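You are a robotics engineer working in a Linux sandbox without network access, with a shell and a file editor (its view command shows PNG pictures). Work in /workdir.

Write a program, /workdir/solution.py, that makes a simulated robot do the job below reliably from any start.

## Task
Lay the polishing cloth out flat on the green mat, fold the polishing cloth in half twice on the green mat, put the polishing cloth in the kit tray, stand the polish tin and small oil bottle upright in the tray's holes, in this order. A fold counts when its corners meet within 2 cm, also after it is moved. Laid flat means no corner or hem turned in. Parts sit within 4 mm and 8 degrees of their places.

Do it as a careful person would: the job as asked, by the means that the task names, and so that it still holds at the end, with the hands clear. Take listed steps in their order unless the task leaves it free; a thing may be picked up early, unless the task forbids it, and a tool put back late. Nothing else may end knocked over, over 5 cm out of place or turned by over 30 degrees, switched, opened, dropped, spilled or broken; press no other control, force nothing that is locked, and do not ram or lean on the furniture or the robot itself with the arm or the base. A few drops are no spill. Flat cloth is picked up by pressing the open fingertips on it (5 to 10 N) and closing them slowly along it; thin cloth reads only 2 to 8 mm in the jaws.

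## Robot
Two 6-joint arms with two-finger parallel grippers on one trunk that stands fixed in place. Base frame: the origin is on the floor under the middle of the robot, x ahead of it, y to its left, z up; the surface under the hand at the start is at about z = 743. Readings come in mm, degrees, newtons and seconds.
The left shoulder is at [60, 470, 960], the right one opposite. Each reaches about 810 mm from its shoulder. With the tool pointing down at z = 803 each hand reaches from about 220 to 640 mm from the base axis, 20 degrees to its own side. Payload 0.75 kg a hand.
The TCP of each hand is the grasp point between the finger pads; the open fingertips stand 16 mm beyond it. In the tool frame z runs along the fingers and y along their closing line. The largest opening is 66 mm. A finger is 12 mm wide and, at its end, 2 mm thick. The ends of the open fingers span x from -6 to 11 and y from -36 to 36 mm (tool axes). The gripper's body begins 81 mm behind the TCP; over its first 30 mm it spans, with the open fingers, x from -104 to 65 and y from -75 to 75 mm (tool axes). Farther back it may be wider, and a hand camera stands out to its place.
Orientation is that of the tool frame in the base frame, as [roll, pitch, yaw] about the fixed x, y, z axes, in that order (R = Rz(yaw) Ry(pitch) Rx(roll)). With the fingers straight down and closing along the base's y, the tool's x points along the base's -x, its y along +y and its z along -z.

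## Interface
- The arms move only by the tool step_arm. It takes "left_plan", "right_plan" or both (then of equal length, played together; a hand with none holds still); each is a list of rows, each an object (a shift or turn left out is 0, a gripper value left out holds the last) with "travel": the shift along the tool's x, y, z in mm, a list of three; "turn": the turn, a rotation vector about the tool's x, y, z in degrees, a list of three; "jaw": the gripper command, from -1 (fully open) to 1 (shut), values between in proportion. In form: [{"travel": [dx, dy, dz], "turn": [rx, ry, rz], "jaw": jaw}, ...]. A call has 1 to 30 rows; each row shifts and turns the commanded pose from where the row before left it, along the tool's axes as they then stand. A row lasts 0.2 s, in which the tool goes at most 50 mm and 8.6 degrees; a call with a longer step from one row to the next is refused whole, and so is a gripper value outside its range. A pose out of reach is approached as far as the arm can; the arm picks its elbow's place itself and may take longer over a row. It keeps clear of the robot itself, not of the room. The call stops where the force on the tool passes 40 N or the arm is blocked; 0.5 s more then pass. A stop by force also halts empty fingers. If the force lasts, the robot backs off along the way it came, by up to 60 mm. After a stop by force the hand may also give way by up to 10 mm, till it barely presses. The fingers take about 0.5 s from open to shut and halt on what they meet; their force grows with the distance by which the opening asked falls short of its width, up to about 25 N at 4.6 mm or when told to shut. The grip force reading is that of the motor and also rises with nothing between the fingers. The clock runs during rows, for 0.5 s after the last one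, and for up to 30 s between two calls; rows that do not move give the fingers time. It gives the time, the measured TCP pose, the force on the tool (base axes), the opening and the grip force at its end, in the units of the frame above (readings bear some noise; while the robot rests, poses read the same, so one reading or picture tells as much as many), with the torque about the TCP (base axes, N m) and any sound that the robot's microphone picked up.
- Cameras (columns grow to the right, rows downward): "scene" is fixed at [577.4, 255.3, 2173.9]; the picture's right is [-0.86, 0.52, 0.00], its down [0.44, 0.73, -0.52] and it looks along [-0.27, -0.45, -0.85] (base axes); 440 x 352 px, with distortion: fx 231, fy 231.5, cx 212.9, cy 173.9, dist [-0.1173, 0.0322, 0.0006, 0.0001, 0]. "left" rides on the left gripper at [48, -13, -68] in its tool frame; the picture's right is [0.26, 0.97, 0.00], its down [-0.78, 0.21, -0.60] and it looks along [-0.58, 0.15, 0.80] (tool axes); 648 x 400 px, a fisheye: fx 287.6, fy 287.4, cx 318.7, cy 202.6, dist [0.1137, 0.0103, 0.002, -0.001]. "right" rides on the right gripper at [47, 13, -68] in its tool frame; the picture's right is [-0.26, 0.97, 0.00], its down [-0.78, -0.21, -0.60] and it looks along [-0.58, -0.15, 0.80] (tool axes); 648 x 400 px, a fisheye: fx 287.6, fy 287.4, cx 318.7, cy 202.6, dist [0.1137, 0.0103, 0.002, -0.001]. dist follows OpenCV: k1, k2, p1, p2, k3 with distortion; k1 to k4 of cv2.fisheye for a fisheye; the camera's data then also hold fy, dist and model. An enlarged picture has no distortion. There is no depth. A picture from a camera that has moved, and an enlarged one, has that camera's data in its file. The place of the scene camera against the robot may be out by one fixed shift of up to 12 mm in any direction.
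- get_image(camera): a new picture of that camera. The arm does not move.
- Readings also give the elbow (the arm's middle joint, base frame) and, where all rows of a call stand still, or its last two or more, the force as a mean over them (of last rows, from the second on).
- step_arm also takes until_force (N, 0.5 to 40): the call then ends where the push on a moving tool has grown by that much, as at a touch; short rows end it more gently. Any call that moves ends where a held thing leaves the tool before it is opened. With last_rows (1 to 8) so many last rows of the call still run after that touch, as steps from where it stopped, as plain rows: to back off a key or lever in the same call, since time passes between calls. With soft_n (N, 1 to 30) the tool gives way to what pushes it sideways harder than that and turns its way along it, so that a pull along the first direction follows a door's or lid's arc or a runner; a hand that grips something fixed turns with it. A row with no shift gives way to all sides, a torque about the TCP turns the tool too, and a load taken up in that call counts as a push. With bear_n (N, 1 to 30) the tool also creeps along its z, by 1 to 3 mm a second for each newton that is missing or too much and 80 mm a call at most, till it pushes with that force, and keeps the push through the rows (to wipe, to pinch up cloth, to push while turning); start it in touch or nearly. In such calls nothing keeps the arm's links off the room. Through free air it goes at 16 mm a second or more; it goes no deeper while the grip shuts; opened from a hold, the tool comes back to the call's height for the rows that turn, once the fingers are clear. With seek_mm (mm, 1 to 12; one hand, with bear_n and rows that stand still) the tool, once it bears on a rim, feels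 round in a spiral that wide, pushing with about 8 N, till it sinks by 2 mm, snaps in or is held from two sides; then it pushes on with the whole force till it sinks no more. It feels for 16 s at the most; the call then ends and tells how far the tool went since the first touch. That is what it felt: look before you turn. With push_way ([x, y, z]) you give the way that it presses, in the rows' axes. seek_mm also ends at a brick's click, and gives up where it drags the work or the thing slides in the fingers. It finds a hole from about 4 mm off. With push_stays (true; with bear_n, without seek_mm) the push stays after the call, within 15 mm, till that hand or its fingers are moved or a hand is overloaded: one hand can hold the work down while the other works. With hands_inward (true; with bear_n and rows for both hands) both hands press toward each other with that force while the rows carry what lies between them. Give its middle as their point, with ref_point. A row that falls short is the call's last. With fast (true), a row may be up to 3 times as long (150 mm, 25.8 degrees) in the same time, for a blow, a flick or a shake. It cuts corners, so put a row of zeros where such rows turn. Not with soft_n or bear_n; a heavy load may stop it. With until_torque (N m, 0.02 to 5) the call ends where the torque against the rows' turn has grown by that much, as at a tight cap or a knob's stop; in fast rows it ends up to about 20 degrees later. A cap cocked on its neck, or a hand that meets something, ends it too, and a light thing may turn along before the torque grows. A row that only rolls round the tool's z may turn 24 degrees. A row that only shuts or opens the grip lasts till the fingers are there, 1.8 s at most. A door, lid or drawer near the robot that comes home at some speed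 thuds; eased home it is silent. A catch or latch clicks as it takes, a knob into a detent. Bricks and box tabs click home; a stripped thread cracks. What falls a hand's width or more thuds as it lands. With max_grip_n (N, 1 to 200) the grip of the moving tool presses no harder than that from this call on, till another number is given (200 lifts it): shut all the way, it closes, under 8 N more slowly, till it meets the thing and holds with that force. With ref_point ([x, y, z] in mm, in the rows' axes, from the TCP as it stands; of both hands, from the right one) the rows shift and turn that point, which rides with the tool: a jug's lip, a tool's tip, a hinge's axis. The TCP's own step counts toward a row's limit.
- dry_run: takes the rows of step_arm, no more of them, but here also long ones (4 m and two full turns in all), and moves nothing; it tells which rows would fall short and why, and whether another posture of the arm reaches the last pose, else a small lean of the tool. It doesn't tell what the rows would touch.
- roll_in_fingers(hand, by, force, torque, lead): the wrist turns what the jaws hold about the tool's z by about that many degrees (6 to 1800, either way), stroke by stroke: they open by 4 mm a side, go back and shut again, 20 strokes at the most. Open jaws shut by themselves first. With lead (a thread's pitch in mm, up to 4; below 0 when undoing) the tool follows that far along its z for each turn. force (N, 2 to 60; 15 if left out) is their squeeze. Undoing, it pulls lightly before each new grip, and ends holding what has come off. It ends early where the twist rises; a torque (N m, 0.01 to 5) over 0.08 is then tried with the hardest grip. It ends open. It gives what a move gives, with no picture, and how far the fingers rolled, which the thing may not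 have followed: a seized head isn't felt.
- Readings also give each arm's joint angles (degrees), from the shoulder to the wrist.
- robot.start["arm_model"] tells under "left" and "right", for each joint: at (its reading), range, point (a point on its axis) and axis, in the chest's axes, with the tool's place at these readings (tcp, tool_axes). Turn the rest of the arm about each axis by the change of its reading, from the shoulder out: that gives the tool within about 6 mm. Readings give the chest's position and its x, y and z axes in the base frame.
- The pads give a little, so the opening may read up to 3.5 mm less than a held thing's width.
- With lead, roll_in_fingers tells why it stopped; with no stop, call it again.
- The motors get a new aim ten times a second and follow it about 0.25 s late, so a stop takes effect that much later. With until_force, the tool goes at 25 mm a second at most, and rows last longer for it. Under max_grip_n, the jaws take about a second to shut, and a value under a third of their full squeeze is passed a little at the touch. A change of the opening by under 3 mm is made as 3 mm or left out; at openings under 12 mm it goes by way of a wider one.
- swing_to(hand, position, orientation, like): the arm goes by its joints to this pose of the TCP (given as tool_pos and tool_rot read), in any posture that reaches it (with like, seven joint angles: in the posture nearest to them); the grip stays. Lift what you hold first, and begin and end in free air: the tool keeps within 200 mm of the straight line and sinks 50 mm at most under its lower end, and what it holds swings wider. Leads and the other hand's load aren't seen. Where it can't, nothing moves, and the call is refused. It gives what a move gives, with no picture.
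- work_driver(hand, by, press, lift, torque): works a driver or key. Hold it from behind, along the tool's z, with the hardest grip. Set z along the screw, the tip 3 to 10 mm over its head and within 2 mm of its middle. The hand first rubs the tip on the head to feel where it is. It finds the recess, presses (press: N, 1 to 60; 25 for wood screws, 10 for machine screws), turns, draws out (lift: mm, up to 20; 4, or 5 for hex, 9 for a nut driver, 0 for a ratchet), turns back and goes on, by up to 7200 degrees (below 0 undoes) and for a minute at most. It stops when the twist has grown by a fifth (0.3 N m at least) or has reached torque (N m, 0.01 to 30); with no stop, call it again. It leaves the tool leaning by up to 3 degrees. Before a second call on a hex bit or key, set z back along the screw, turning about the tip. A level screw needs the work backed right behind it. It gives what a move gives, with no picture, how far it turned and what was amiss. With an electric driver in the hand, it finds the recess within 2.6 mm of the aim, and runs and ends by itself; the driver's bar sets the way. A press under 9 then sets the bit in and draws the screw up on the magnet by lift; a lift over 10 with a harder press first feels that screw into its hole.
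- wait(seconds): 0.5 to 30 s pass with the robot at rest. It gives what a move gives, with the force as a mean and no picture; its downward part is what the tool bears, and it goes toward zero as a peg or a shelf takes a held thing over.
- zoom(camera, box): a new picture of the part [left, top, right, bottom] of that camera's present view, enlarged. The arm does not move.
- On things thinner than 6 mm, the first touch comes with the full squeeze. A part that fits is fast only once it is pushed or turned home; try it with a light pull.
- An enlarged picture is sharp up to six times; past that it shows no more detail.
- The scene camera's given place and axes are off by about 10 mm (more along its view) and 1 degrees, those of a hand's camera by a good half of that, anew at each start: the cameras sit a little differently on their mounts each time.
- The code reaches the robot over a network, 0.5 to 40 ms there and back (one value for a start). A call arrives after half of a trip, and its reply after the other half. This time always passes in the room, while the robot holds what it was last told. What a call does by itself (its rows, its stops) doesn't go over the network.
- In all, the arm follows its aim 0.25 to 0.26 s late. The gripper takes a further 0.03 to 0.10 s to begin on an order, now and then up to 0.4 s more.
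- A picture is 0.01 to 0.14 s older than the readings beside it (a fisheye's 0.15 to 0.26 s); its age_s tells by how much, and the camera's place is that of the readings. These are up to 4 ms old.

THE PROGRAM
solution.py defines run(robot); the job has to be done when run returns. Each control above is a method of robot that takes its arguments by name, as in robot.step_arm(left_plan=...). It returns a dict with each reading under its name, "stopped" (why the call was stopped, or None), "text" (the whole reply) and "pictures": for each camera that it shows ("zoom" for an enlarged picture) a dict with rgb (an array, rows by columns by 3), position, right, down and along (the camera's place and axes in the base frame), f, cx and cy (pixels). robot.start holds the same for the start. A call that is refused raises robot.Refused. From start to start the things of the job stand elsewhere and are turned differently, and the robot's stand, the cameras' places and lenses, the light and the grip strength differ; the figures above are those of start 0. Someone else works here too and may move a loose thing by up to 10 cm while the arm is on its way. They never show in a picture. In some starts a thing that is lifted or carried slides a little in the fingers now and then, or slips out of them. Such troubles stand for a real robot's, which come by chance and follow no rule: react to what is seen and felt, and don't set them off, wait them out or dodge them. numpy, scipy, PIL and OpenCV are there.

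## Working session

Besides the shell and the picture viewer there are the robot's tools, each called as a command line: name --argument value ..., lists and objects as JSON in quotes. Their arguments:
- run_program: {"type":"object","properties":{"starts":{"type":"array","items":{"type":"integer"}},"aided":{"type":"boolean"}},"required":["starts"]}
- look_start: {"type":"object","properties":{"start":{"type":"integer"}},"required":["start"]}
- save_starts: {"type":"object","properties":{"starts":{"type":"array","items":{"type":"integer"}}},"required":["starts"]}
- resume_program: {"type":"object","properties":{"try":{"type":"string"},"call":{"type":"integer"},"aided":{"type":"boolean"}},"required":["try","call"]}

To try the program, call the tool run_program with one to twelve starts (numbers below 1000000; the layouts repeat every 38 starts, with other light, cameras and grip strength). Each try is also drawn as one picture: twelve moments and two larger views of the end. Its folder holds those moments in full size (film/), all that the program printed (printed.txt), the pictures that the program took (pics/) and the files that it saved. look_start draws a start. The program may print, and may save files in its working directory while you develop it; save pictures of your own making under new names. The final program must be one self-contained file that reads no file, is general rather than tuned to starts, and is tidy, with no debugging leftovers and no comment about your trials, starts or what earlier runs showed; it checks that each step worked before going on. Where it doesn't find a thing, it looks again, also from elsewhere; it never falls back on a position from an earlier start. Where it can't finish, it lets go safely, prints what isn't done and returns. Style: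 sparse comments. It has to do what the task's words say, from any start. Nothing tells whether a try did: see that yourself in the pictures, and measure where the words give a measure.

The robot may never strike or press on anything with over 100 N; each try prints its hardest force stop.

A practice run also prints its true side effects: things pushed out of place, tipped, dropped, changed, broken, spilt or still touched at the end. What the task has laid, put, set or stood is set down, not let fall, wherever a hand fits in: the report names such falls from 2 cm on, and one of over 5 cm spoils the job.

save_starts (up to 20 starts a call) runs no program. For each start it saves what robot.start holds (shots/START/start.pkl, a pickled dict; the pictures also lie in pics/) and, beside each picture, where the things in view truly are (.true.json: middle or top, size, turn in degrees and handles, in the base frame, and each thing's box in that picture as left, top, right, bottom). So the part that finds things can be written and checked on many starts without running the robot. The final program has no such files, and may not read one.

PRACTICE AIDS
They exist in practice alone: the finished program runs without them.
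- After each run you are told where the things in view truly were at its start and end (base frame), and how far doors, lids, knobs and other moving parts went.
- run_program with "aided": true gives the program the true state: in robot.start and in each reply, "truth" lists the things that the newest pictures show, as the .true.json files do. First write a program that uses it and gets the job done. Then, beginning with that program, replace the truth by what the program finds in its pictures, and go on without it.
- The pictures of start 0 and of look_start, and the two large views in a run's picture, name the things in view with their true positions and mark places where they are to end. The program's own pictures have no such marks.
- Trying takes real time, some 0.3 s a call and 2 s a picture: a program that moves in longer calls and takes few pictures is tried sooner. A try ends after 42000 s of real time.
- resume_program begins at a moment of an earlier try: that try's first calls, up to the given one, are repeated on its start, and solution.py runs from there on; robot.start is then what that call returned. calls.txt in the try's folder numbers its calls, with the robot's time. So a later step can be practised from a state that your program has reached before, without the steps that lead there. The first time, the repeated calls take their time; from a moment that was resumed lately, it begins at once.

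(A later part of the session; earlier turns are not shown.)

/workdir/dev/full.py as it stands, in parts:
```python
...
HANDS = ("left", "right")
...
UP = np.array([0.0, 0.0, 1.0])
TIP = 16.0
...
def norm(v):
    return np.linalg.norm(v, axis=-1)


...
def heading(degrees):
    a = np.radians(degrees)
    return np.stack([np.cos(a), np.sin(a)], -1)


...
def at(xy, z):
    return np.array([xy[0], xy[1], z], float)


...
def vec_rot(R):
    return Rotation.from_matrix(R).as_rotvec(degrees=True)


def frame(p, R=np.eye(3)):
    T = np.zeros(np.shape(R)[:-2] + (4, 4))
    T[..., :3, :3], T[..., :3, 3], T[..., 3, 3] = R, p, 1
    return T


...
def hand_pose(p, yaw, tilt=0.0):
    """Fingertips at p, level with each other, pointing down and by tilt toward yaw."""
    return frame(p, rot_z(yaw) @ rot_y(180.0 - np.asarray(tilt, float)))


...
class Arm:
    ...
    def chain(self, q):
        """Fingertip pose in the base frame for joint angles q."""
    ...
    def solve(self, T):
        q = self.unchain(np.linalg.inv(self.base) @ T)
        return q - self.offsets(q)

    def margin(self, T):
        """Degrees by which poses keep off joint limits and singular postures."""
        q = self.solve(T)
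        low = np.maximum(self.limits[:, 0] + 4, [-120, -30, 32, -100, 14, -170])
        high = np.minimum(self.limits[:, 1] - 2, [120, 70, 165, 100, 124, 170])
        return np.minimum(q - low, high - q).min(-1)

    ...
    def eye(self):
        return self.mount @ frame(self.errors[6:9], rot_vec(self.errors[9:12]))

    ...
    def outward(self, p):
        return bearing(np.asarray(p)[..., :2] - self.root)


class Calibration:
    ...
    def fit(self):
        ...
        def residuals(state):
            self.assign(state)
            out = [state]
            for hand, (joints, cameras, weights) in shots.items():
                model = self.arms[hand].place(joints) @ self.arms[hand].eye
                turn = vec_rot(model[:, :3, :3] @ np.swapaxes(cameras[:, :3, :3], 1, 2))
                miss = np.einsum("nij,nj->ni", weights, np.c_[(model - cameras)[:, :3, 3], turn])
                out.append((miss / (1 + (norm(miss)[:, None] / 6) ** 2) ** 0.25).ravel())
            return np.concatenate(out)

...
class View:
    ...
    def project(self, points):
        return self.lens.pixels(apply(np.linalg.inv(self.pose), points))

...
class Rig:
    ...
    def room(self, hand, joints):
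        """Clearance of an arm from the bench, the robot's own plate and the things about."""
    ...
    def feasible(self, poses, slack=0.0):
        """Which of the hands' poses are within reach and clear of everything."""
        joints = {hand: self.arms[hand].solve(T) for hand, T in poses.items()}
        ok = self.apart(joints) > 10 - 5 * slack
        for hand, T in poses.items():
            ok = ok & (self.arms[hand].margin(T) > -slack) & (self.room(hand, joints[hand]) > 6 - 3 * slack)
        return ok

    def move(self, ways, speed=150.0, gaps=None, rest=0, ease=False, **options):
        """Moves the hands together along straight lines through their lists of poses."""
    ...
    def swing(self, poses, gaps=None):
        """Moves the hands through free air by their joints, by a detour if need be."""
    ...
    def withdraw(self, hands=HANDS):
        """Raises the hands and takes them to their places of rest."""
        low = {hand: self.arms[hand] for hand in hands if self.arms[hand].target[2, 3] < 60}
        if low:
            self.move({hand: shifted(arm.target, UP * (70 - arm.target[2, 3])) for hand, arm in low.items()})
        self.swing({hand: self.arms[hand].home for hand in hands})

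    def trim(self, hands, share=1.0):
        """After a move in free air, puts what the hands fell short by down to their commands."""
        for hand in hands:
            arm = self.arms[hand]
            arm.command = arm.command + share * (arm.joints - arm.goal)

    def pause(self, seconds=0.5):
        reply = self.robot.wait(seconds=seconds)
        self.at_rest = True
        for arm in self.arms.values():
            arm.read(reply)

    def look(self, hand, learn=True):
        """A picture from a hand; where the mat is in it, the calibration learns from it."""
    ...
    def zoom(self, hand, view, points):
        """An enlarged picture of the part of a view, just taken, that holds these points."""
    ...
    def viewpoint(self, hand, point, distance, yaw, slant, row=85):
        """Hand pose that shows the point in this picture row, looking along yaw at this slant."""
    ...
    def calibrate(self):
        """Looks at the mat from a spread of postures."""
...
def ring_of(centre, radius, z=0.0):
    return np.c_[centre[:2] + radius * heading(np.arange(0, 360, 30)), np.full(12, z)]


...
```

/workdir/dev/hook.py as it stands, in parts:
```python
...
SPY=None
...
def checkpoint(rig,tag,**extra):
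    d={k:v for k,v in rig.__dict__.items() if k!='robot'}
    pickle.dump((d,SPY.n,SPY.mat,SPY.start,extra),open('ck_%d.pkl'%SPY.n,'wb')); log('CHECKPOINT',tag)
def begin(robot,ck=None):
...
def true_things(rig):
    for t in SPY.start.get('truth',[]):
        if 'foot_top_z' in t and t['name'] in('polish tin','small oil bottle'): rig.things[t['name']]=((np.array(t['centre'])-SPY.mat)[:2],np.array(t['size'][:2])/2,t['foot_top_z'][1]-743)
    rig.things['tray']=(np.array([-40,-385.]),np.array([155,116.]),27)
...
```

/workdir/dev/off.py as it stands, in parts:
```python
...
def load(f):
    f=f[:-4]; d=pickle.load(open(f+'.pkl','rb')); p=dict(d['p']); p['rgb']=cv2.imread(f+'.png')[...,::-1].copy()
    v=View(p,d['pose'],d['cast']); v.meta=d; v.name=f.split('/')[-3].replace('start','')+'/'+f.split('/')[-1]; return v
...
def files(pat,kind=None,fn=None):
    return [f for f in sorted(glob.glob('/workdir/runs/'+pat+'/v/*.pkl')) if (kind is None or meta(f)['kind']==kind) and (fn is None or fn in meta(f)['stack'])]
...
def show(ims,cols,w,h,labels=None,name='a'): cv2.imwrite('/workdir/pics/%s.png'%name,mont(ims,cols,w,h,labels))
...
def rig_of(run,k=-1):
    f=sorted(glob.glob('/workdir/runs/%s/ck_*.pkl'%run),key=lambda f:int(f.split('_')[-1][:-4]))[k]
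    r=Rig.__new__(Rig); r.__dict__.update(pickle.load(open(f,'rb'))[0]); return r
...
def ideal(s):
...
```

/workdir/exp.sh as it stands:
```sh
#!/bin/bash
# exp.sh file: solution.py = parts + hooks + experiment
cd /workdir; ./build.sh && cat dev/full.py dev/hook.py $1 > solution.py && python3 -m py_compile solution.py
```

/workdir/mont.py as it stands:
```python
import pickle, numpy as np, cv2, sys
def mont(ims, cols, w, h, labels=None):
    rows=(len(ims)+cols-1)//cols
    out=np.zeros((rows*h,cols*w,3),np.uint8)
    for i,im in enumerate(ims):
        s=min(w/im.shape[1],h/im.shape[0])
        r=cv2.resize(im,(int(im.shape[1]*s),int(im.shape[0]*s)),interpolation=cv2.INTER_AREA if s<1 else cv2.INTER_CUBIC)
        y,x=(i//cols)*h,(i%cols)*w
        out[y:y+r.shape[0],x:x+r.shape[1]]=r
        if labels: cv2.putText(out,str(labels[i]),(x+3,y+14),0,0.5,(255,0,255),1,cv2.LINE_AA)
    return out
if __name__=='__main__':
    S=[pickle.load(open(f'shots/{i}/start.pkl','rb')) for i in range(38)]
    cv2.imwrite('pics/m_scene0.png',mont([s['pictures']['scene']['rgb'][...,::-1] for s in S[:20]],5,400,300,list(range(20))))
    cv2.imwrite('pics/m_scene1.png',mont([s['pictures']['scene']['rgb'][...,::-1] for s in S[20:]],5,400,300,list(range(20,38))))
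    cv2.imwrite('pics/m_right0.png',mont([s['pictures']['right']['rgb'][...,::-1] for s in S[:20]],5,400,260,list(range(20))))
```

View /workdir/start0/pics/000_scene.png

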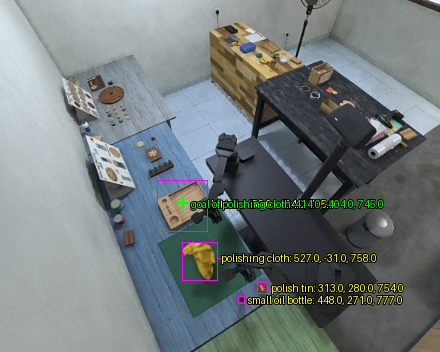

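```bash
cd /workdir/dev; cat > t21.py <<'P'
from off import *
for s in range(38):
    rig=ideal(s)
    if rig is None: print(s,'none'); continue
    L=rig.arms['left'].root; R=rig.arms['right'].root
    print(s,rig.mat[:2].astype(int),[(n[:6],v[0].astype(int).tolist(),int(norm(v[0]-L))) for n,v in rig.things.items() if n!='tray'],int(norm([73,-385]-R)),int(norm([-79,-385]-R)))
P
python3 t21.py
cat > e12.py <<'P'
@guarded
def run(robot):
    rig=begin(robot); true_things(rig); rig.calibrate(); checkpoint(rig,'cal')
    def see(req):
        poses={}
        for h,(p,dist,turn,slant,r) in req.items():
            a=rig.arms[h]; o=rig.viewpoint(h,np.array(p,float),dist,a.outward(p)+turn,slant+np.arange(0,50,4),115)
            o=o[(a.margin(o)>0)&(rig.room(h,a.solve(o))>15)]
            if len(o): poses[h]=o[0]
        rig.swing(poses,dict.fromkeys(poses,66))
        for h in poses:
            v=rig.look(h); p=np.array(req[h][0],float); rig.zoom(h,v,ring_of(p,req[h][4],p[2]))
    tin,bot=(rig.things[n][0] for n in('polish tin','small oil bottle')) if len(rig.things)==3 else ((0,300),(0,300))
    see({'left':((0,310,0),450,0,20,260),'right':((-40,-385,10),400,0,16,200)})
    see({'left':((*tin,25),220,0,10,70),'right':((73,-385,20),260,20,10,120)})
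    see({'left':((*bot,60),220,0,10,70),'right':((73,-385,20),260,70,25,120)})
    rig.withdraw(); D=[]
    for pts,tw,tilt in(([(190,205),(190,-205)],0,0),([(-190,205),(-190,-200)],0,0)):
        P=lambda z,dx=0,dy=0:{h:hand_pose(at(p,z)+[dx,dy,0],rig.arms[h].outward(p)+tw,tilt) for h,p in zip(HANDS,pts)}
        while not rig.feasible(P(0)) and tilt<40: tilt+=5
        if tilt>=40: continue
        rig.swing(P(65),dict.fromkeys(HANDS,0)); rig.move(P(16),70); rig.trim(HANDS)
        for a in((8,),(-2,),(-5,),(-8,),(-5,3,0),(-5,-3,0),(-5,0,3),(-5,0,-3),(20,),(60,)):
            rig.move(P(*a),30); rig.pause(.5)
            for h,m in rig.arms.items(): D.append(dict(h=h,a=a,cmd=m.command,q=m.joints,goal=m.goal,F=m.force,M=SPY.last[h+'_ft_torque'],d=(m.pose-P(0)[h])[:3,3]))
            pickle.dump(D,open('k.pkl','wb'))
P
cd ..; ./exp.sh dev/e12.py
```

```text
0 [493 -19] [('polish', [-180, 299], 316), ('small ', [-45, 290], 436)] 510 360
1 [393  81] [('polish', [-42, 310], 301), ('small ', [202, 305], 541)] 438 303
2 [443  31] [('polish', [-115, 310], 297), ('small ', [-44, 308], 363)] 470 325
3 [443 131] [('polish', [54, 291], 439), ('small ', [-181, 292], 207)] 504 372
4 [493 -19] [('polish', [-74, 292], 409), ('small ', [-200, 320], 287)] 510 360
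5 [493 -19] [('polish', [-66, 311], 407), ('small ', [35, 295], 506)] 510 360
6 [443 131] [('polish', [-139, 312], 245), ('small ', [-53, 328], 330)] 504 372
7 [393 -69] [('polish', [-142, 311], 297), ('small ', [111, 315], 497)] 406 254
8 [443  31] [('polish', [180, 303], 579), ('small ', [-61, 310], 346)] 470 325
9 [443  31] [('polish', [-21, 323], 380), ('small ', [-183, 307], 239)] 470 325
10 [393 -19] [('polish', [-146, 326], 248), ('small ', [135, 318], 498)] 411 262
11 [393  31] [('polish', [-38, 293], 329), ('small ', [41, 296], 400)] 422 279
12 [443  31] [('polish', [-156, 312], 260), ('small ', [-87, 320], 319)] 470 325
13 [393 -69] [('polish', [-118, 287], 331), ('small ', [77, 311], 469)] 406 254
14 [393 -19] [('polish', [-122, 314], 274), ('small ', [169, 301], 536)] 411 262
15 [393  31] [('polish', [-8, 291], 357), ('small ', [75, 303], 430)] 422 279
16 [443  31] [('polish', [-151, 294], 273), ('small ', [-68, 288], 349)] 470 325
17 [393  81] [('polish', [-160, 314], 188), ('small ', [36, 308], 377)] 438 303
18 [543 -69] [('polish', [-22, 349], 498), ('small ', [16, 277], 563)] 556 404
19 [393  81] [('polish', [-94, 317], 249), ('small ', [-6, 282], 344)] 438 303
20 [443  81] [('polish', [175, 323], 561), ('small ', [-143, 297], 257)] 485 346
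21 [443 -69] [('polish', [-51, 303], 407), ('small ', [34, 300], 480)] 456 304
22 [393 -19] [('polish', [-66, 324], 313), ('small ', [62, 311], 433)] 411 262
23 [393 -19] [('polish', [100, 303], 471), ('small ', [-67, 292], 331)] 411 262
24 [393 -19] [('polish', [-95, 311], 297), ('small ', [80, 316], 447)] 411 262
25 [493  81] [('polish', [-164, 307], 281), ('small ', [19, 290], 462)] 532 390
26 [393 131] [('polish', [-113, 305], 222), ('small ', [113, 285], 449)] 459 333
27 [443  31] [('polish', [-142, 268], 295), ('small ', [111, 310], 510)] 470 325
28 [443 -19] [('polish', [-69, 308], 362), ('small ', [70, 280], 498)] 460 311
29 none
30 [393  81] [('polish', [-145, 291], 212), ('small ', [135, 299], 476)] 438 303
31 [393  81] [('polish', [-132, 306], 217), ('small ', [0, 308], 342)] 438 303
32 [443 -69] [('polish', [-106, 301], 365), ('small ', [43, 295], 490)] 456 304
33 [493 -19] [('polish', [-129, 307], 354), ('small ', [171, 318], 627)] 510 360
34 [493 -19] [('polish', [-169, 311], 318), ('small ', [142, 288], 609)] 510 360
35 [443 -69] [('polish', [-158, 328], 308), ('small ', [5, 292], 459)] 456 304
36 [443  81] [('polish', [-12, 308], 379), ('small ', [105, 268], 502)] 485 346
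37 [443 -19] [('polish', [-25, 292], 408), ('small ', [86, 288], 510)] 460 311
```

run_program --starts '[0,3,6,8,12,17,18,20,27,29,33,36]' --aided true

```text
start 0: the program ran to its end; ended at 102 s after 91 calls; force stops 0; side effects: none; picture: runs/024_start0/film.png
truly, at the start (base frame, mm): polishing cloth middle [527.0, -31.0, 758.0], its own corners [[487.0, 74.0, 751.0], [524.0, -35.0, 744.0], [611.0, -105.0, 747.0], [472.0, 26.0, 749.0]], 24% lying open; green mat top [493.0, -19.0, 743.0], turned -90.0 degrees; kit tray top [414.0, -404.0, 745.0], turned -90.0 degrees; polish tin middle [313.0, 280.0, 754.0], turned -92.0 degrees; small oil bottle middle [448.0, 271.0, 777.0], turned 172.0 degrees; kit tray middle [453.0, -404.0, 755.0], turned -90.0 degrees
truly, at the end (base frame, mm): polishing cloth middle [527.0, -31.0, 758.0], its own corners [[487.0, 74.0, 751.0], [524.0, -35.0, 744.0], [611.0, -105.0, 747.0], [472.0, 26.0, 749.0]], 24% lying open; green mat top [493.0, -19.0, 743.0], turned -90.0 degrees; kit tray top [414.0, -404.0, 745.0], turned -90.0 degrees; polish tin middle [313.0, 280.0, 754.0], turned -92.0 degrees; small oil bottle middle [448.0, 271.0, 777.0], turned 172.0 degrees; kit tray middle [453.0, -404.0, 755.0], turned -90.0 degrees

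start 3: the program ran to its end; ended at 77 s after 69 calls; force stops 0; side effects: none; picture: runs/024_start3/film.png
truly, at the start (base frame, mm): polishing cloth middle [380.0, 110.0, 761.0], its own corners [[317.0, 189.0, 744.0], [388.0, 115.0, 744.0], [488.0, 10.0, 744.0], [319.0, 130.0, 748.0]], 21% lying open; green mat top [443.0, 131.0, 743.0], turned -90.0 degrees; kit tray top [364.0, -254.0, 745.0], turned -90.0 degrees; polish tin middle [497.0, 422.0, 754.0], turned 90.0 degrees; small oil bottle middle [262.0, 423.0, 777.0], turned -114.0 degrees; kit tray middle [403.0, -254.0, 755.0], turned -90.0 degrees
truly, at the end (base frame, mm): polishing cloth middle [380.0, 110.0, 761.0], its own corners [[317.0, 189.0, 744.0], [388.0, 115.0, 744.0], [488.0, 10.0, 744.0], [319.0, 130.0, 748.0]], 21% lying open; green mat top [443.0, 131.0, 743.0], turned -90.0 degrees; kit tray top [364.0, -254.0, 745.0], turned -90.0 degrees; polish tin middle [497.0, 422.0, 754.0], turned 90.0 degrees; small oil bottle middle [262.0, 423.0, 777.0], turned -114.0 degrees; teak offcut middle [818.0, -229.0, 751.0], turned -102.0 degrees; kit tray middle [403.0, -254.0, 755.0], turned -90.0 degrees; enamel can middle [828.0, -369.0, 767.0], turned -81.0 degrees; toy paint can middle [808.0, -469.0, 775.0], turned -103.0 degrees; sample fob middle [604.0, 770.0, 760.0], turned -90.0 degrees; yellow sample disc middle [652.0, 781.0, 773.0], turned -90.0 degrees

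start 6: the program ran to its end; ended at 77 s after 69 calls; force stops 0; side effects: none; picture: runs/024_start6/film.png
truly, at the start (base frame, mm): polishing cloth middle [494.0, 169.0, 757.0], its own corners [[416.0, 234.0, 744.0], [474.0, 151.0, 744.0], [638.0, 131.0, 747.0], [410.0, 172.0, 744.0]], 25% lying open; green mat top [443.0, 131.0, 743.0], turned -90.0 degrees; kit tray top [364.0, -254.0, 745.0], turned -90.0 degrees; polish tin middle [304.0, 443.0, 754.0], turned -39.0 degrees; small oil bottle middle [390.0, 459.0, 777.0], turned -9.0 degrees; kit tray middle [403.0, -254.0, 755.0], turned -90.0 degrees
truly, at the end (base frame, mm): polishing cloth middle [494.0, 169.0, 757.0], its own corners [[416.0, 234.0, 744.0], [474.0, 151.0, 744.0], [638.0, 131.0, 747.0], [410.0, 172.0, 744.0]], 25% lying open; green mat top [443.0, 131.0, 743.0], turned -90.0 degrees; kit tray top [364.0, -254.0, 745.0], turned -90.0 degrees; polish tin middle [304.0, 443.0, 754.0], turned -39.0 degrees; small oil bottle middle [390.0, 459.0, 777.0], turned -9.0 degrees; teak offcut middle [818.0, -229.0, 751.0], turned -102.0 degrees; kit tray middle [403.0, -254.0, 755.0], turned -90.0 degrees; enamel can middle [828.0, -369.0, 767.0], turned -81.0 degrees; toy paint can middle [808.0, -469.0, 775.0], turned -103.0 degrees; sample fob middle [604.0, 769.0, 760.0], turned -90.0 degrees; yellow sample disc middle [652.0, 781.0, 773.0], turned -90.0 degrees

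start 8: the program ran to its end; ended at 76 s after 69 calls; force stops 0; side effects: none; picture: runs/024_start8/film.png
truly, at the start (base frame, mm): polishing cloth middle [484.0, -50.0, 760.0], its own corners [[455.0, 39.0, 744.0], [505.0, -62.0, 744.0], [557.0, -161.0, 744.0], [366.0, -62.0, 744.0]], 26% lying open; green mat top [443.0, 31.0, 743.0], turned -90.0 degrees; kit tray top [364.0, -354.0, 745.0], turned -90.0 degrees; polish tin middle [623.0, 334.0, 754.0], turned 159.0 degrees; small oil bottle middle [382.0, 341.0, 777.0], turned 97.0 degrees; kit tray middle [403.0, -354.0, 755.0], turned -90.0 degrees
truly, at the end (base frame, mm): polishing cloth middle [484.0, -50.0, 760.0], its own corners [[455.0, 39.0, 744.0], [505.0, -62.0, 744.0], [557.0, -161.0, 744.0], [366.0, -62.0, 744.0]], 26% lying open; green mat top [443.0, 31.0, 743.0], turned -90.0 degrees; kit tray top [364.0, -354.0, 745.0], turned -90.0 degrees; polish tin middle [623.0, 334.0, 754.0], turned 159.0 degrees; small oil bottle middle [382.0, 341.0, 777.0], turned 97.0 degrees; teak offcut middle [818.0, -329.0, 751.0], turned -102.0 degrees; kit tray middle [403.0, -354.0, 755.0], turned -90.0 degrees; enamel can middle [828.0, -469.0, 767.0], turned -81.0 degrees; toy paint can middle [808.0, -569.0, 775.0], turned -103.0 degrees; sample fob middle [604.0, 669.0, 760.0], turned -90.0 degrees; yellow sample disc middle [652.0, 681.0, 773.0], turned -90.0 degrees

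start 12: the program ran to its end; ended at 103 s after 91 calls; force stops 0; side effects: none; picture: runs/024_start12/film.png
truly, at the start (base frame, mm): polishing cloth middle [404.0, 44.0, 758.0], its own corners [[326.0, 115.0, 744.0], [419.0, 52.0, 744.0], [518.0, -32.0, 744.0], [330.0, 56.0, 744.0]], 25% lying open; green mat top [443.0, 31.0, 743.0], turned -90.0 degrees; kit tray top [364.0, -354.0, 745.0], turned -90.0 degrees; polish tin middle [287.0, 343.0, 754.0], turned -78.0 degrees; small oil bottle middle [356.0, 351.0, 777.0], turned 80.0 degrees; kit tray middle [403.0, -354.0, 755.0], turned -90.0 degrees
truly, at the end (base frame, mm): polishing cloth middle [404.0, 44.0, 758.0], its own corners [[326.0, 115.0, 744.0], [419.0, 52.0, 744.0], [518.0, -32.0, 744.0], [330.0, 56.0, 744.0]], 25% lying open; green mat top [443.0, 31.0, 743.0], turned -90.0 degrees; kit tray top [364.0, -354.0, 745.0], turned -90.0 degrees; polish tin middle [287.0, 343.0, 754.0], turned -78.0 degrees; small oil bottle middle [356.0, 351.0, 777.0], turned 80.0 degrees; kit tray middle [403.0, -354.0, 755.0], turned -90.0 degrees

start 17: the program ran to its end; ended at 78 s after 69 calls; force stops 0; side effects: none; picture: runs/024_start17/film.png
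truly, at the start (base frame, mm): polishing cloth middle [359.0, 29.0, 757.0], its own corners [[271.0, 90.0, 744.0], [368.0, 48.0, 744.0], [486.0, -24.0, 744.0], [282.0, -4.0, 744.0]], 27% lying open; green mat top [393.0, 81.0, 743.0], turned -90.0 degrees; kit tray top [314.0, -304.0, 745.0], turned -90.0 degrees; polish tin middle [233.0, 395.0, 754.0], turned 146.0 degrees; small oil bottle middle [429.0, 389.0, 777.0], turned -173.0 degrees; kit tray middle [353.0, -304.0, 755.0], turned -90.0 degrees
truly, at the end (base frame, mm): polishing cloth middle [359.0, 29.0, 757.0], its own corners [[271.0, 90.0, 744.0], [368.0, 48.0, 744.0], [486.0, -24.0, 744.0], [282.0, -4.0, 744.0]], 27% lying open; green mat top [393.0, 81.0, 743.0], turned -90.0 degrees; kit tray top [314.0, -304.0, 745.0], turned -90.0 degrees; polish tin middle [233.0, 395.0, 754.0], turned 146.0 degrees; small oil bottle middle [429.0, 389.0, 777.0], turned -173.0 degrees; teak offcut middle [768.0, -279.0, 751.0], turned -102.0 degrees; kit tray middle [353.0, -304.0, 755.0], turned -90.0 degrees; enamel can middle [778.0, -419.0, 767.0], turned -81.0 degrees; toy paint can middle [758.0, -519.0, 775.0], turned -103.0 degrees; sample fob middle [554.0, 719.0, 760.0], turned -90.0 degrees; yellow sample disc middle [602.0, 731.0, 773.0], turned -90.0 degrees

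start 18: the program ran to its end; ended at 75 s after 69 calls; force stops 0; side effects: none; picture: runs/024_start18/film.png
truly, at the start (base frame, mm): polishing cloth middle [522.0, -119.0, 756.0], its own corners [[451.0, -15.0, 744.0], [534.0, -125.0, 744.0], [637.0, -224.0, 744.0], [450.0, -128.0, 744.0]], 28% lying open; green mat top [543.0, -69.0, 743.0], turned -90.0 degrees; kit tray top [464.0, -454.0, 745.0], turned -90.0 degrees; polish tin middle [521.0, 280.0, 754.0], turned -161.0 degrees; small oil bottle middle [559.0, 208.0, 777.0], turned 171.0 degrees; four-slot shelf middle [533.0, 630.0, 746.0], turned -90.0 degrees; three-slot shelf middle [623.0, 630.0, 746.0], turned -90.0 degrees; kit tray middle [503.0, -454.0, 755.0], turned -90.0 degrees; sample fob middle [704.0, 616.0, 760.0], turned -90.0 degrees; sample fob middle [704.0, 569.0, 760.0], turned -90.0 degrees; sample holder middle [728.0, 640.0, 748.0], turned -90.0 degrees; red sample disc middle [752.0, 639.0, 773.0], turned -90.0 degrees; yellow sample disc middle [752.0, 581.0, 773.0], turned -90.0 degrees
truly, at the end (base frame, mm): polishing cloth middle [522.0, -119.0, 756.0], its own corners [[451.0, -15.0, 744.0], [534.0, -125.0, 744.0], [637.0, -224.0, 744.0], [450.0, -128.0, 744.0]], 28% lying open; green mat top [543.0, -69.0, 743.0], turned -90.0 degrees; kit tray top [464.0, -454.0, 745.0], turned -90.0 degrees; polish tin middle [521.0, 280.0, 754.0], turned -161.0 degrees; small oil bottle middle [559.0, 208.0, 777.0], turned 171.0 degrees; kit tray middle [503.0, -454.0, 755.0], turned -90.0 degrees

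start 20: the program ran to its end; ended at 78 s after 69 calls; force stops 0; side effects: none; picture: runs/024_start20/film.png
truly, at the start (base frame, mm): polishing cloth middle [432.0, 46.0, 760.0], its own corners [[352.0, 112.0, 744.0], [425.0, 29.0, 744.0], [572.0, 14.0, 744.0], [357.0, 48.0, 753.0]], 21% lying open; green mat top [443.0, 81.0, 743.0], turned -90.0 degrees; kit tray top [364.0, -304.0, 745.0], turned -90.0 degrees; polish tin middle [618.0, 404.0, 754.0], turned -167.0 degrees; small oil bottle middle [300.0, 378.0, 777.0], turned -22.0 degrees; kit tray middle [403.0, -304.0, 755.0], turned -90.0 degrees
truly, at the end (base frame, mm): polishing cloth middle [432.0, 46.0, 760.0], its own corners [[352.0, 112.0, 744.0], [425.0, 29.0, 744.0], [572.0, 14.0, 744.0], [357.0, 48.0, 753.0]], 21% lying open; green mat top [443.0, 81.0, 743.0], turned -90.0 degrees; polish tin middle [618.0, 404.0, 754.0], turned -167.0 degrees; small oil bottle middle [300.0, 378.0, 777.0], turned -22.0 degrees; teak offcut middle [818.0, -279.0, 751.0], turned -102.0 degrees; kit tray middle [403.0, -304.0, 755.0], turned -90.0 degrees; enamel can middle [828.0, -419.0, 767.0], turned -81.0 degrees; toy paint can middle [808.0, -519.0, 775.0], turned -103.0 degrees; sample fob middle [604.0, 720.0, 760.0], turned -90.0 degrees; yellow sample disc middle [652.0, 731.0, 773.0], turned -90.0 degrees

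start 27: the program ran to its end; ended at 75 s after 69 calls; force stops 0; side effects: none; picture: runs/024_start27/film.png
truly, at the start (base frame, mm): polishing cloth middle [451.0, 43.0, 757.0], its own corners [[383.0, 105.0, 744.0], [469.0, 57.0, 744.0], [587.0, 0.0, 744.0], [366.0, -7.0, 744.0]], 29% lying open; green mat top [443.0, 31.0, 743.0], turned -90.0 degrees; kit tray top [364.0, -354.0, 745.0], turned -90.0 degrees; polish tin middle [301.0, 299.0, 754.0], turned -111.0 degrees; small oil bottle middle [554.0, 341.0, 777.0], turned 137.0 degrees; kit tray middle [403.0, -354.0, 755.0], turned -90.0 degrees
truly, at the end (base frame, mm): polishing cloth middle [451.0, 43.0, 757.0], its own corners [[383.0, 105.0, 744.0], [469.0, 57.0, 744.0], [587.0, 0.0, 744.0], [366.0, -7.0, 744.0]], 29% lying open; green mat top [443.0, 31.0, 743.0], turned -90.0 degrees; kit tray top [364.0, -354.0, 745.0], turned -90.0 degrees; polish tin middle [301.0, 299.0, 754.0], turned -111.0 degrees; small oil bottle middle [554.0, 341.0, 777.0], turned 137.0 degrees; teak offcut middle [818.0, -329.0, 751.0], turned -102.0 degrees; kit tray middle [403.0, -354.0, 755.0], turned -90.0 degrees; enamel can middle [828.0, -469.0, 767.0], turned -81.0 degrees; toy paint can middle [808.0, -569.0, 775.0], turned -103.0 degrees; sample fob middle [604.0, 670.0, 760.0], turned -90.0 degrees; yellow sample disc middle [652.0, 681.0, 773.0], turned -90.0 degrees

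start 29: the program ran to its end; ended at 0 s after 0 calls; force stops 0; side effects: none; picture: runs/024_start29/film.png
truly, at the start (base frame, mm): polishing cloth middle [488.0, -33.0, 758.0], its own corners [[445.0, 61.0, 744.0], [465.0, -31.0, 748.0], [577.0, -143.0, 744.0], [419.0, -2.0, 744.0]], 26% lying open; kit tray top [414.0, -404.0, 745.0], turned -90.0 degrees; polish tin middle [315.0, 288.0, 754.0], turned -153.0 degrees; small oil bottle middle [534.0, 256.0, 777.0], turned -5.0 degrees; four-slot shelf middle [483.0, 680.0, 746.0], turned -90.0 degrees; three-slot shelf middle [573.0, 680.0, 746.0], turned -90.0 degrees; kit tray middle [453.0, -404.0, 755.0], turned -90.0 degrees; sample fob middle [654.0, 666.0, 760.0], turned -90.0 degrees; sample fob middle [654.0, 619.0, 760.0], turned -90.0 degrees; sample holder middle [678.0, 690.0, 748.0], turned -90.0 degrees; red sample disc middle [702.0, 689.0, 773.0], turned -90.0 degrees; yellow sample disc middle [702.0, 631.0, 773.0], turned -90.0 degrees
truly, at the end (base frame, mm): polishing cloth middle [488.0, -33.0, 758.0], its own corners [[445.0, 61.0, 744.0], [465.0, -31.0, 748.0], [577.0, -143.0, 744.0], [419.0, -2.0, 744.0]], 26% lying open; kit tray top [414.0, -404.0, 745.0], turned -90.0 degrees; polish tin middle [315.0, 288.0, 754.0], turned -153.0 degrees; small oil bottle middle [534.0, 256.0, 777.0], turned -5.0 degrees; four-slot shelf middle [483.0, 680.0, 746.0], turned -90.0 degrees; three-slot shelf middle [573.0, 680.0, 746.0], turned -90.0 degrees; kit tray middle [453.0, -404.0, 755.0], turned -90.0 degrees; sample fob middle [654.0, 666.0, 760.0], turned -90.0 degrees; sample fob middle [654.0, 619.0, 760.0], turned -90.0 degrees; sample holder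 middle [678.0, 690.0, 748.0], turned -90.0 degrees; red sample disc middle [702.0, 689.0, 773.0], turned -90.0 degrees; yellow sample disc middle [702.0, 631.0, 773.0], turned -90.0 degrees
EXC TypeError("unsupported operand type(s) for -: 'float' and 'NoneType'")

start 33: the program ran to its end; ended at 76 s after 69 calls; force stops 0; side effects: none; picture: runs/024_start33/film.png
truly, at the start (base frame, mm): polishing cloth middle [529.0, -24.0, 760.0], its own corners [[473.0, 58.0, 744.0], [532.0, -32.0, 744.0], [652.0, -108.0, 744.0], [449.0, -8.0, 744.0]], 22% lying open; green mat top [493.0, -19.0, 743.0], turned -90.0 degrees; kit tray top [414.0, -404.0, 745.0], turned -90.0 degrees; polish tin middle [364.0, 288.0, 754.0], turned 152.0 degrees; small oil bottle middle [664.0, 299.0, 777.0], turned 10.0 degrees; four-slot shelf middle [483.0, 680.0, 746.0], turned -90.0 degrees; three-slot shelf middle [573.0, 680.0, 746.0], turned -90.0 degrees; sample fob middle [654.0, 666.0, 760.0], turned -90.0 degrees; sample fob middle [654.0, 619.0, 760.0], turned -90.0 degrees; kit tray middle [453.0, -404.0, 755.0], turned -90.0 degrees
truly, at the end (base frame, mm): polishing cloth middle [529.0, -24.0, 760.0], its own corners [[473.0, 58.0, 744.0], [532.0, -32.0, 744.0], [652.0, -108.0, 744.0], [449.0, -8.0, 744.0]], 22% lying open; green mat top [493.0, -19.0, 743.0], turned -90.0 degrees; kit tray top [414.0, -404.0, 745.0], turned -90.0 degrees; polish tin middle [364.0, 288.0, 754.0], turned 152.0 degrees; small oil bottle middle [664.0, 299.0, 777.0], turned 10.0 degrees; kit tray middle [453.0, -404.0, 755.0], turned -90.0 degrees

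start 36: the program ran to its end; ended at 51 s after 47 calls; force stops 0; side effects: none; picture: runs/024_start36/film.png
truly, at the start (base frame, mm): polishing cloth middle [432.0, -11.0, 757.0], its own corners [[372.0, 84.0, 744.0], [427.0, -8.0, 744.0], [559.0, -87.0, 744.0], [331.0, -57.0, 744.0]], 29% lying open; green mat top [443.0, 81.0, 743.0], turned -90.0 degrees; kit tray top [364.0, -304.0, 745.0], turned -90.0 degrees; polish tin middle [431.0, 389.0, 754.0], turned -118.0 degrees; small oil bottle middle [548.0, 349.0, 777.0], turned 47.0 degrees; kit tray middle [403.0, -304.0, 755.0], turned -90.0 degrees
truly, at the end (base frame, mm): polishing cloth middle [432.0, -11.0, 757.0], its own corners [[372.0, 84.0, 744.0], [427.0, -8.0, 744.0], [559.0, -87.0, 744.0], [331.0, -57.0, 744.0]], 29% lying open; green mat top [443.0, 81.0, 743.0], turned -90.0 degrees; kit tray top [364.0, -304.0, 745.0], turned -90.0 degrees; polish tin middle [431.0, 389.0, 754.0], turned -118.0 degrees; small oil bottle middle [548.0, 349.0, 777.0], turned 47.0 degrees; kit tray middle [403.0, -304.0, 755.0], turned -90.0 degrees; teal dowel middle [352.0, -649.0, 783.0], turned -90.0 degrees; teal dowel middle [390.0, -649.0, 783.0], turned -90.0 degrees; teal dowel middle [428.0, -649.0, 783.0], turned -90.0 degrees; teal dowel middle [466.0, -649.0, 783.0], turned -90.0 degrees; dowel holder middle [428.0, -649.0, 751.0], turned -90.0 degrees; teal dowel middle [504.0, -649.0, 783.0], turned -90.0 degrees
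```

```bash
cd /workdir/dev; cat > t22.py <<'P'
from off import *
F=[]
for s in (0,18): F+=[f for f in files('024_start%d'%s,'zoom')]
show([cv2.imread(f[:-3]+'png')[::-1,::-1] for f in F],4,400,400,[f.split('/')[-3][4:]+os.path.basename(f)[:-4] for f in F])
X={h:[] for h in HANDS}
for f in glob.glob('/workdir/runs/024_*/k.pkl'):
    run=f.split('/')[-2]; rig=rig_of(run); D=pickle.load(open(f,'rb'))
    for h in HANDS:
        arm=rig.arms[h]; S=[s for s in D if s['h']==h]
        q=np.array([s['q'] for s in S]); e=np.array([s['cmd']-s['q'] for s in S]); F=np.array([s['F'] for s in S]); M=np.array([s['M'] for s in S])
        T=arm.chain(q); Ts=[arm.chain(q+1e-3*np.eye(6)[i]) for i in range(6)]
        J=np.stack([((t-T)@frame(-TIP*UP))[:,:3,3]/1e-3 for t in Ts],1); Wv=np.stack([vec_rot(t[:,:3,:3]@np.swapaxes(T[:,:3,:3],1,2))/1e-3 for t in Ts],1)
        tau=-np.einsum('nij,nj->ni',J,F)*57.3/1000-np.einsum('nij,nj->ni',Wv,M)
        for b in range(len(S)//10):
            k=slice(10*b,10*b+10)
            if h=='left' or len(S)>10: print(run,h[0],b,' '.join('%.3f(r%.2f)'%(np.polyfit(tau[k,i],e[k,i],1)[0],np.corrcoef(tau[k,i],e[k,i])[0,1]) for i in range(6)))
        if run=='024_start0' and h=='left':
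            for s in S: print(s['a'],s['d'],s['F'])
P
python3 t22.py
```

```text
024_start8 l 0 0.521(r0.76) 0.325(r0.72) 0.057(r0.37) -0.457(r-0.40) 0.237(r0.94) 2.660(r0.65)
024_start12 l 0 0.712(r0.90) 0.339(r0.78) 0.056(r0.27) -0.553(r-0.50) 0.313(r0.68) 4.027(r0.85)
024_start12 l 1 0.857(r0.95) 0.299(r0.90) 0.283(r0.97) 0.257(r0.31) 0.291(r0.71) 2.272(r0.48)
024_start12 r 0 0.453(r0.85) 0.206(r0.54) 0.127(r0.42) -0.084(r-0.03) 0.152(r0.50) 7.721(r0.88)
024_start12 r 1 0.735(r0.91) 0.268(r0.88) 0.283(r0.96) 0.810(r0.76) 0.158(r0.36) 1.121(r0.38)
024_start18 l 0 0.657(r0.86) 0.336(r0.83) 0.277(r0.98) 0.538(r0.46) 0.114(r0.44) 4.890(r0.85)
024_start20 l 0 0.497(r0.91) 0.350(r0.88) 0.257(r0.90) -1.017(r-0.50) 0.181(r0.50) -1.774(r-0.27)
024_start27 l 0 0.702(r0.85) 0.389(r0.90) 0.146(r0.69) -0.608(r-0.36) 0.183(r0.59) 7.881(r0.83)
024_start3 l 0 0.669(r0.78) 0.318(r0.93) 0.298(r0.98) 0.250(r0.03) 0.257(r0.60) -3.585(r-0.17)
024_start6 l 0 0.503(r0.85) 0.332(r0.94) 0.196(r0.91) 2.150(r0.40) 0.322(r0.74) -0.985(r-0.11)
024_start33 l 0 0.771(r0.93) 0.351(r0.89) 0.204(r0.86) 0.312(r0.47) 0.279(r0.69) 3.549(r0.77)
024_start0 l 0 0.704(r0.94) 0.327(r0.53) 0.154(r0.83) -1.907(r-0.68) 0.087(r0.44) 4.341(r0.78)
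024_start0 l 1 0.882(r0.92) 0.315(r0.87) 0.191(r0.94) -0.106(r-0.10) 0.295(r0.88) 5.560(r0.60)
(8,) [ 2.15 -1.01 10.53] [-7.63  3.6   2.39]
(-2,) [ 2.94 -1.18  2.87] [-11.99   5.88   3.44]
(-5,) [ 3.46 -1.83  2.9 ] [-12.5   6.1   5.8]
(-8,) [ 4.71 -2.19  2.84] [-13.41   6.61   7.78]
(-5, 3, 0) [ 5.36 -2.57  2.78] [-14.05   5.92   5.52]
(-5, -3, 0) [ 3.29 -1.63  3.23] [13.57 -5.68 -0.4 ]
(-5, 0, 3) [ 1.69 -1.52  2.85] [-12.29   4.43   3.96]
(-5, 0, -3) [ 3.85 -2.49  2.78] [-9.59  4.98  5.06]
(20,) [-1.49 -0.08 13.29] [14.34 -6.55 -4.84]
(60,) [-2.28  0.64 52.65] [ 1.34 -0.44 -4.28]
(8,) [-2.41  0.95  6.33] [-1.54  1.28  2.27]
(-2,) [-2.1   0.79 -0.68] [-3.08  3.69 10.48]
(-5,) [-2.    0.79 -0.69] [-4.17  4.75 16.  ]
(-8,) [-1.8   0.66 -0.78] [-5.88  7.   23.81]
(-5, 3, 0) [ 5.39 -1.35 -0.31] [-5.84  4.32  4.56]
(-5, -3, 0) [ 5.36 -1.32 -0.39] [ 6.65 -3.86  1.74]
(-5, 0, 3) [ 5.36 -1.25 -0.49] [ 4.09 -5.06  3.42]
(-5, 0, -3) [ 5.37 -1.3  -0.61] [-2.56  7.09  9.68]
(20,) [-0.02  0.62 18.43] [ 3.5  -4.9  -3.89]
(60,) [-0.43  0.99 58.39] [-0.7  -0.32 -4.24]
024_start0 r 0 0.688(r0.84) 0.370(r0.76) 0.188(r0.91) -0.292(r-0.21) 0.128(r0.60) 3.486(r0.60)
024_start0 r 1 0.656(r0.89) 0.281(r0.90) 0.240(r0.93) 1.075(r0.68) 0.287(r0.77) 2.117(r0.40)
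024_start17 l 0 0.922(r0.93) 0.366(r0.80) 0.195(r0.94) -0.028(r-0.02) 0.155(r0.58) 4.297(r0.80)
```

View /workdir/pics/a.png

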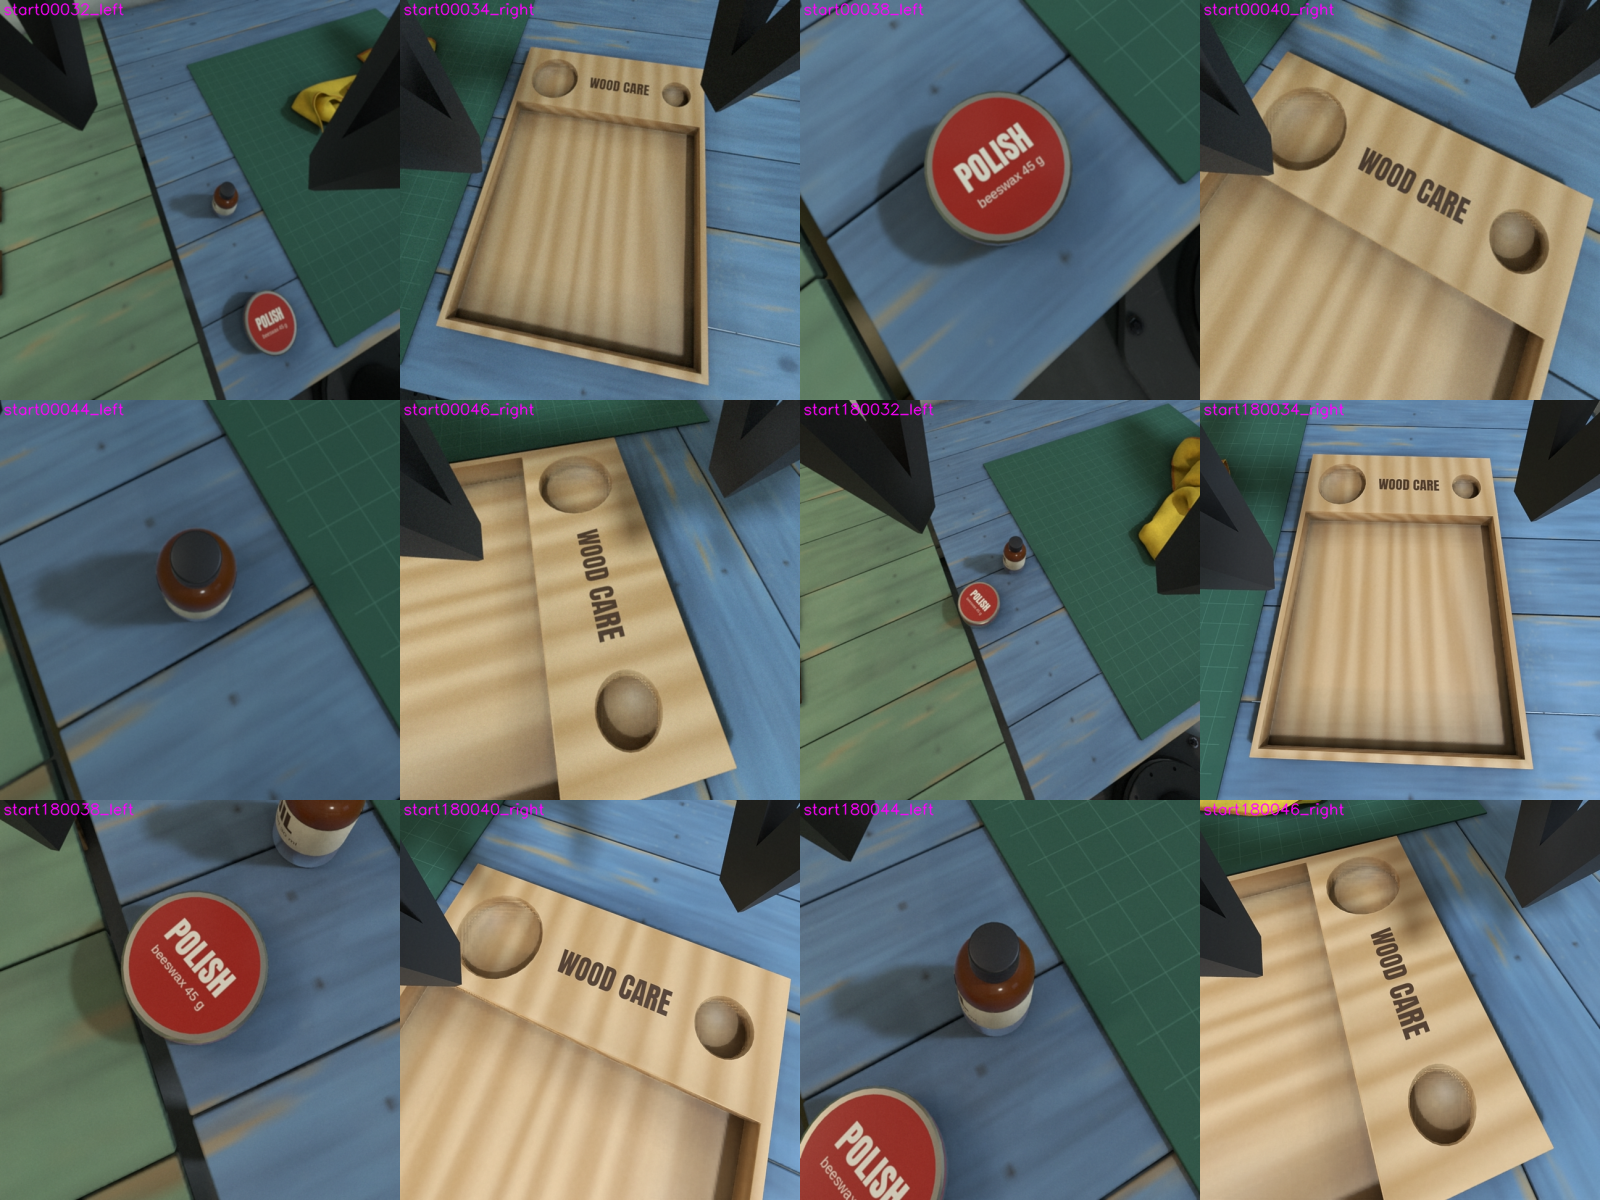

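```bash
cd /workdir/dev; cat > t23.py <<'P'
from off import *
def rect(v,x0,x1,y0,y1,z,s):
    X,Y=np.meshgrid(np.arange(x1,x0,-1/s),np.arange(y1,y0,-1/s),indexing='ij')
    px=v.project(np.dstack([X,Y,0*X+z])).astype(np.float32)
    return cv2.remap(v.rgb[...,::-1].copy(),px,None,cv2.INTER_LINEAR)
if __name__=='__main__':
  ims=[];lab=[]
  for s in (0,18,3,20):
    F=[f for f in files('024_start%d'%s,'zoom') if 'right' in f]
    for f in F:
        v=load(f); S=2; im=rect(v,25,125,-510,-260,27,S)
        P=lambda x,y:(int((-260-y)*S*16),int((125-x)*S*16))
        for x,y in((115,-269),(115,-501),(31,-275),(31,-495)): cv2.circle(im,P(x,y),40,(0,0,255),1,cv2.LINE_AA,4)
        for x,y,r in((73,-385+73,29.5),(73,-385-79,18)):
            for a in range(0,360,30): cv2.circle(im,P(*(np.array([x,y])+r*heading(a))),12,(255,0,0),-1,cv2.LINE_AA,4)
        ims.append(im); lab.append(v.name)
  show(ims,3,500,200,lab)
P
python3 t23.py
```

```text
(no output)
```

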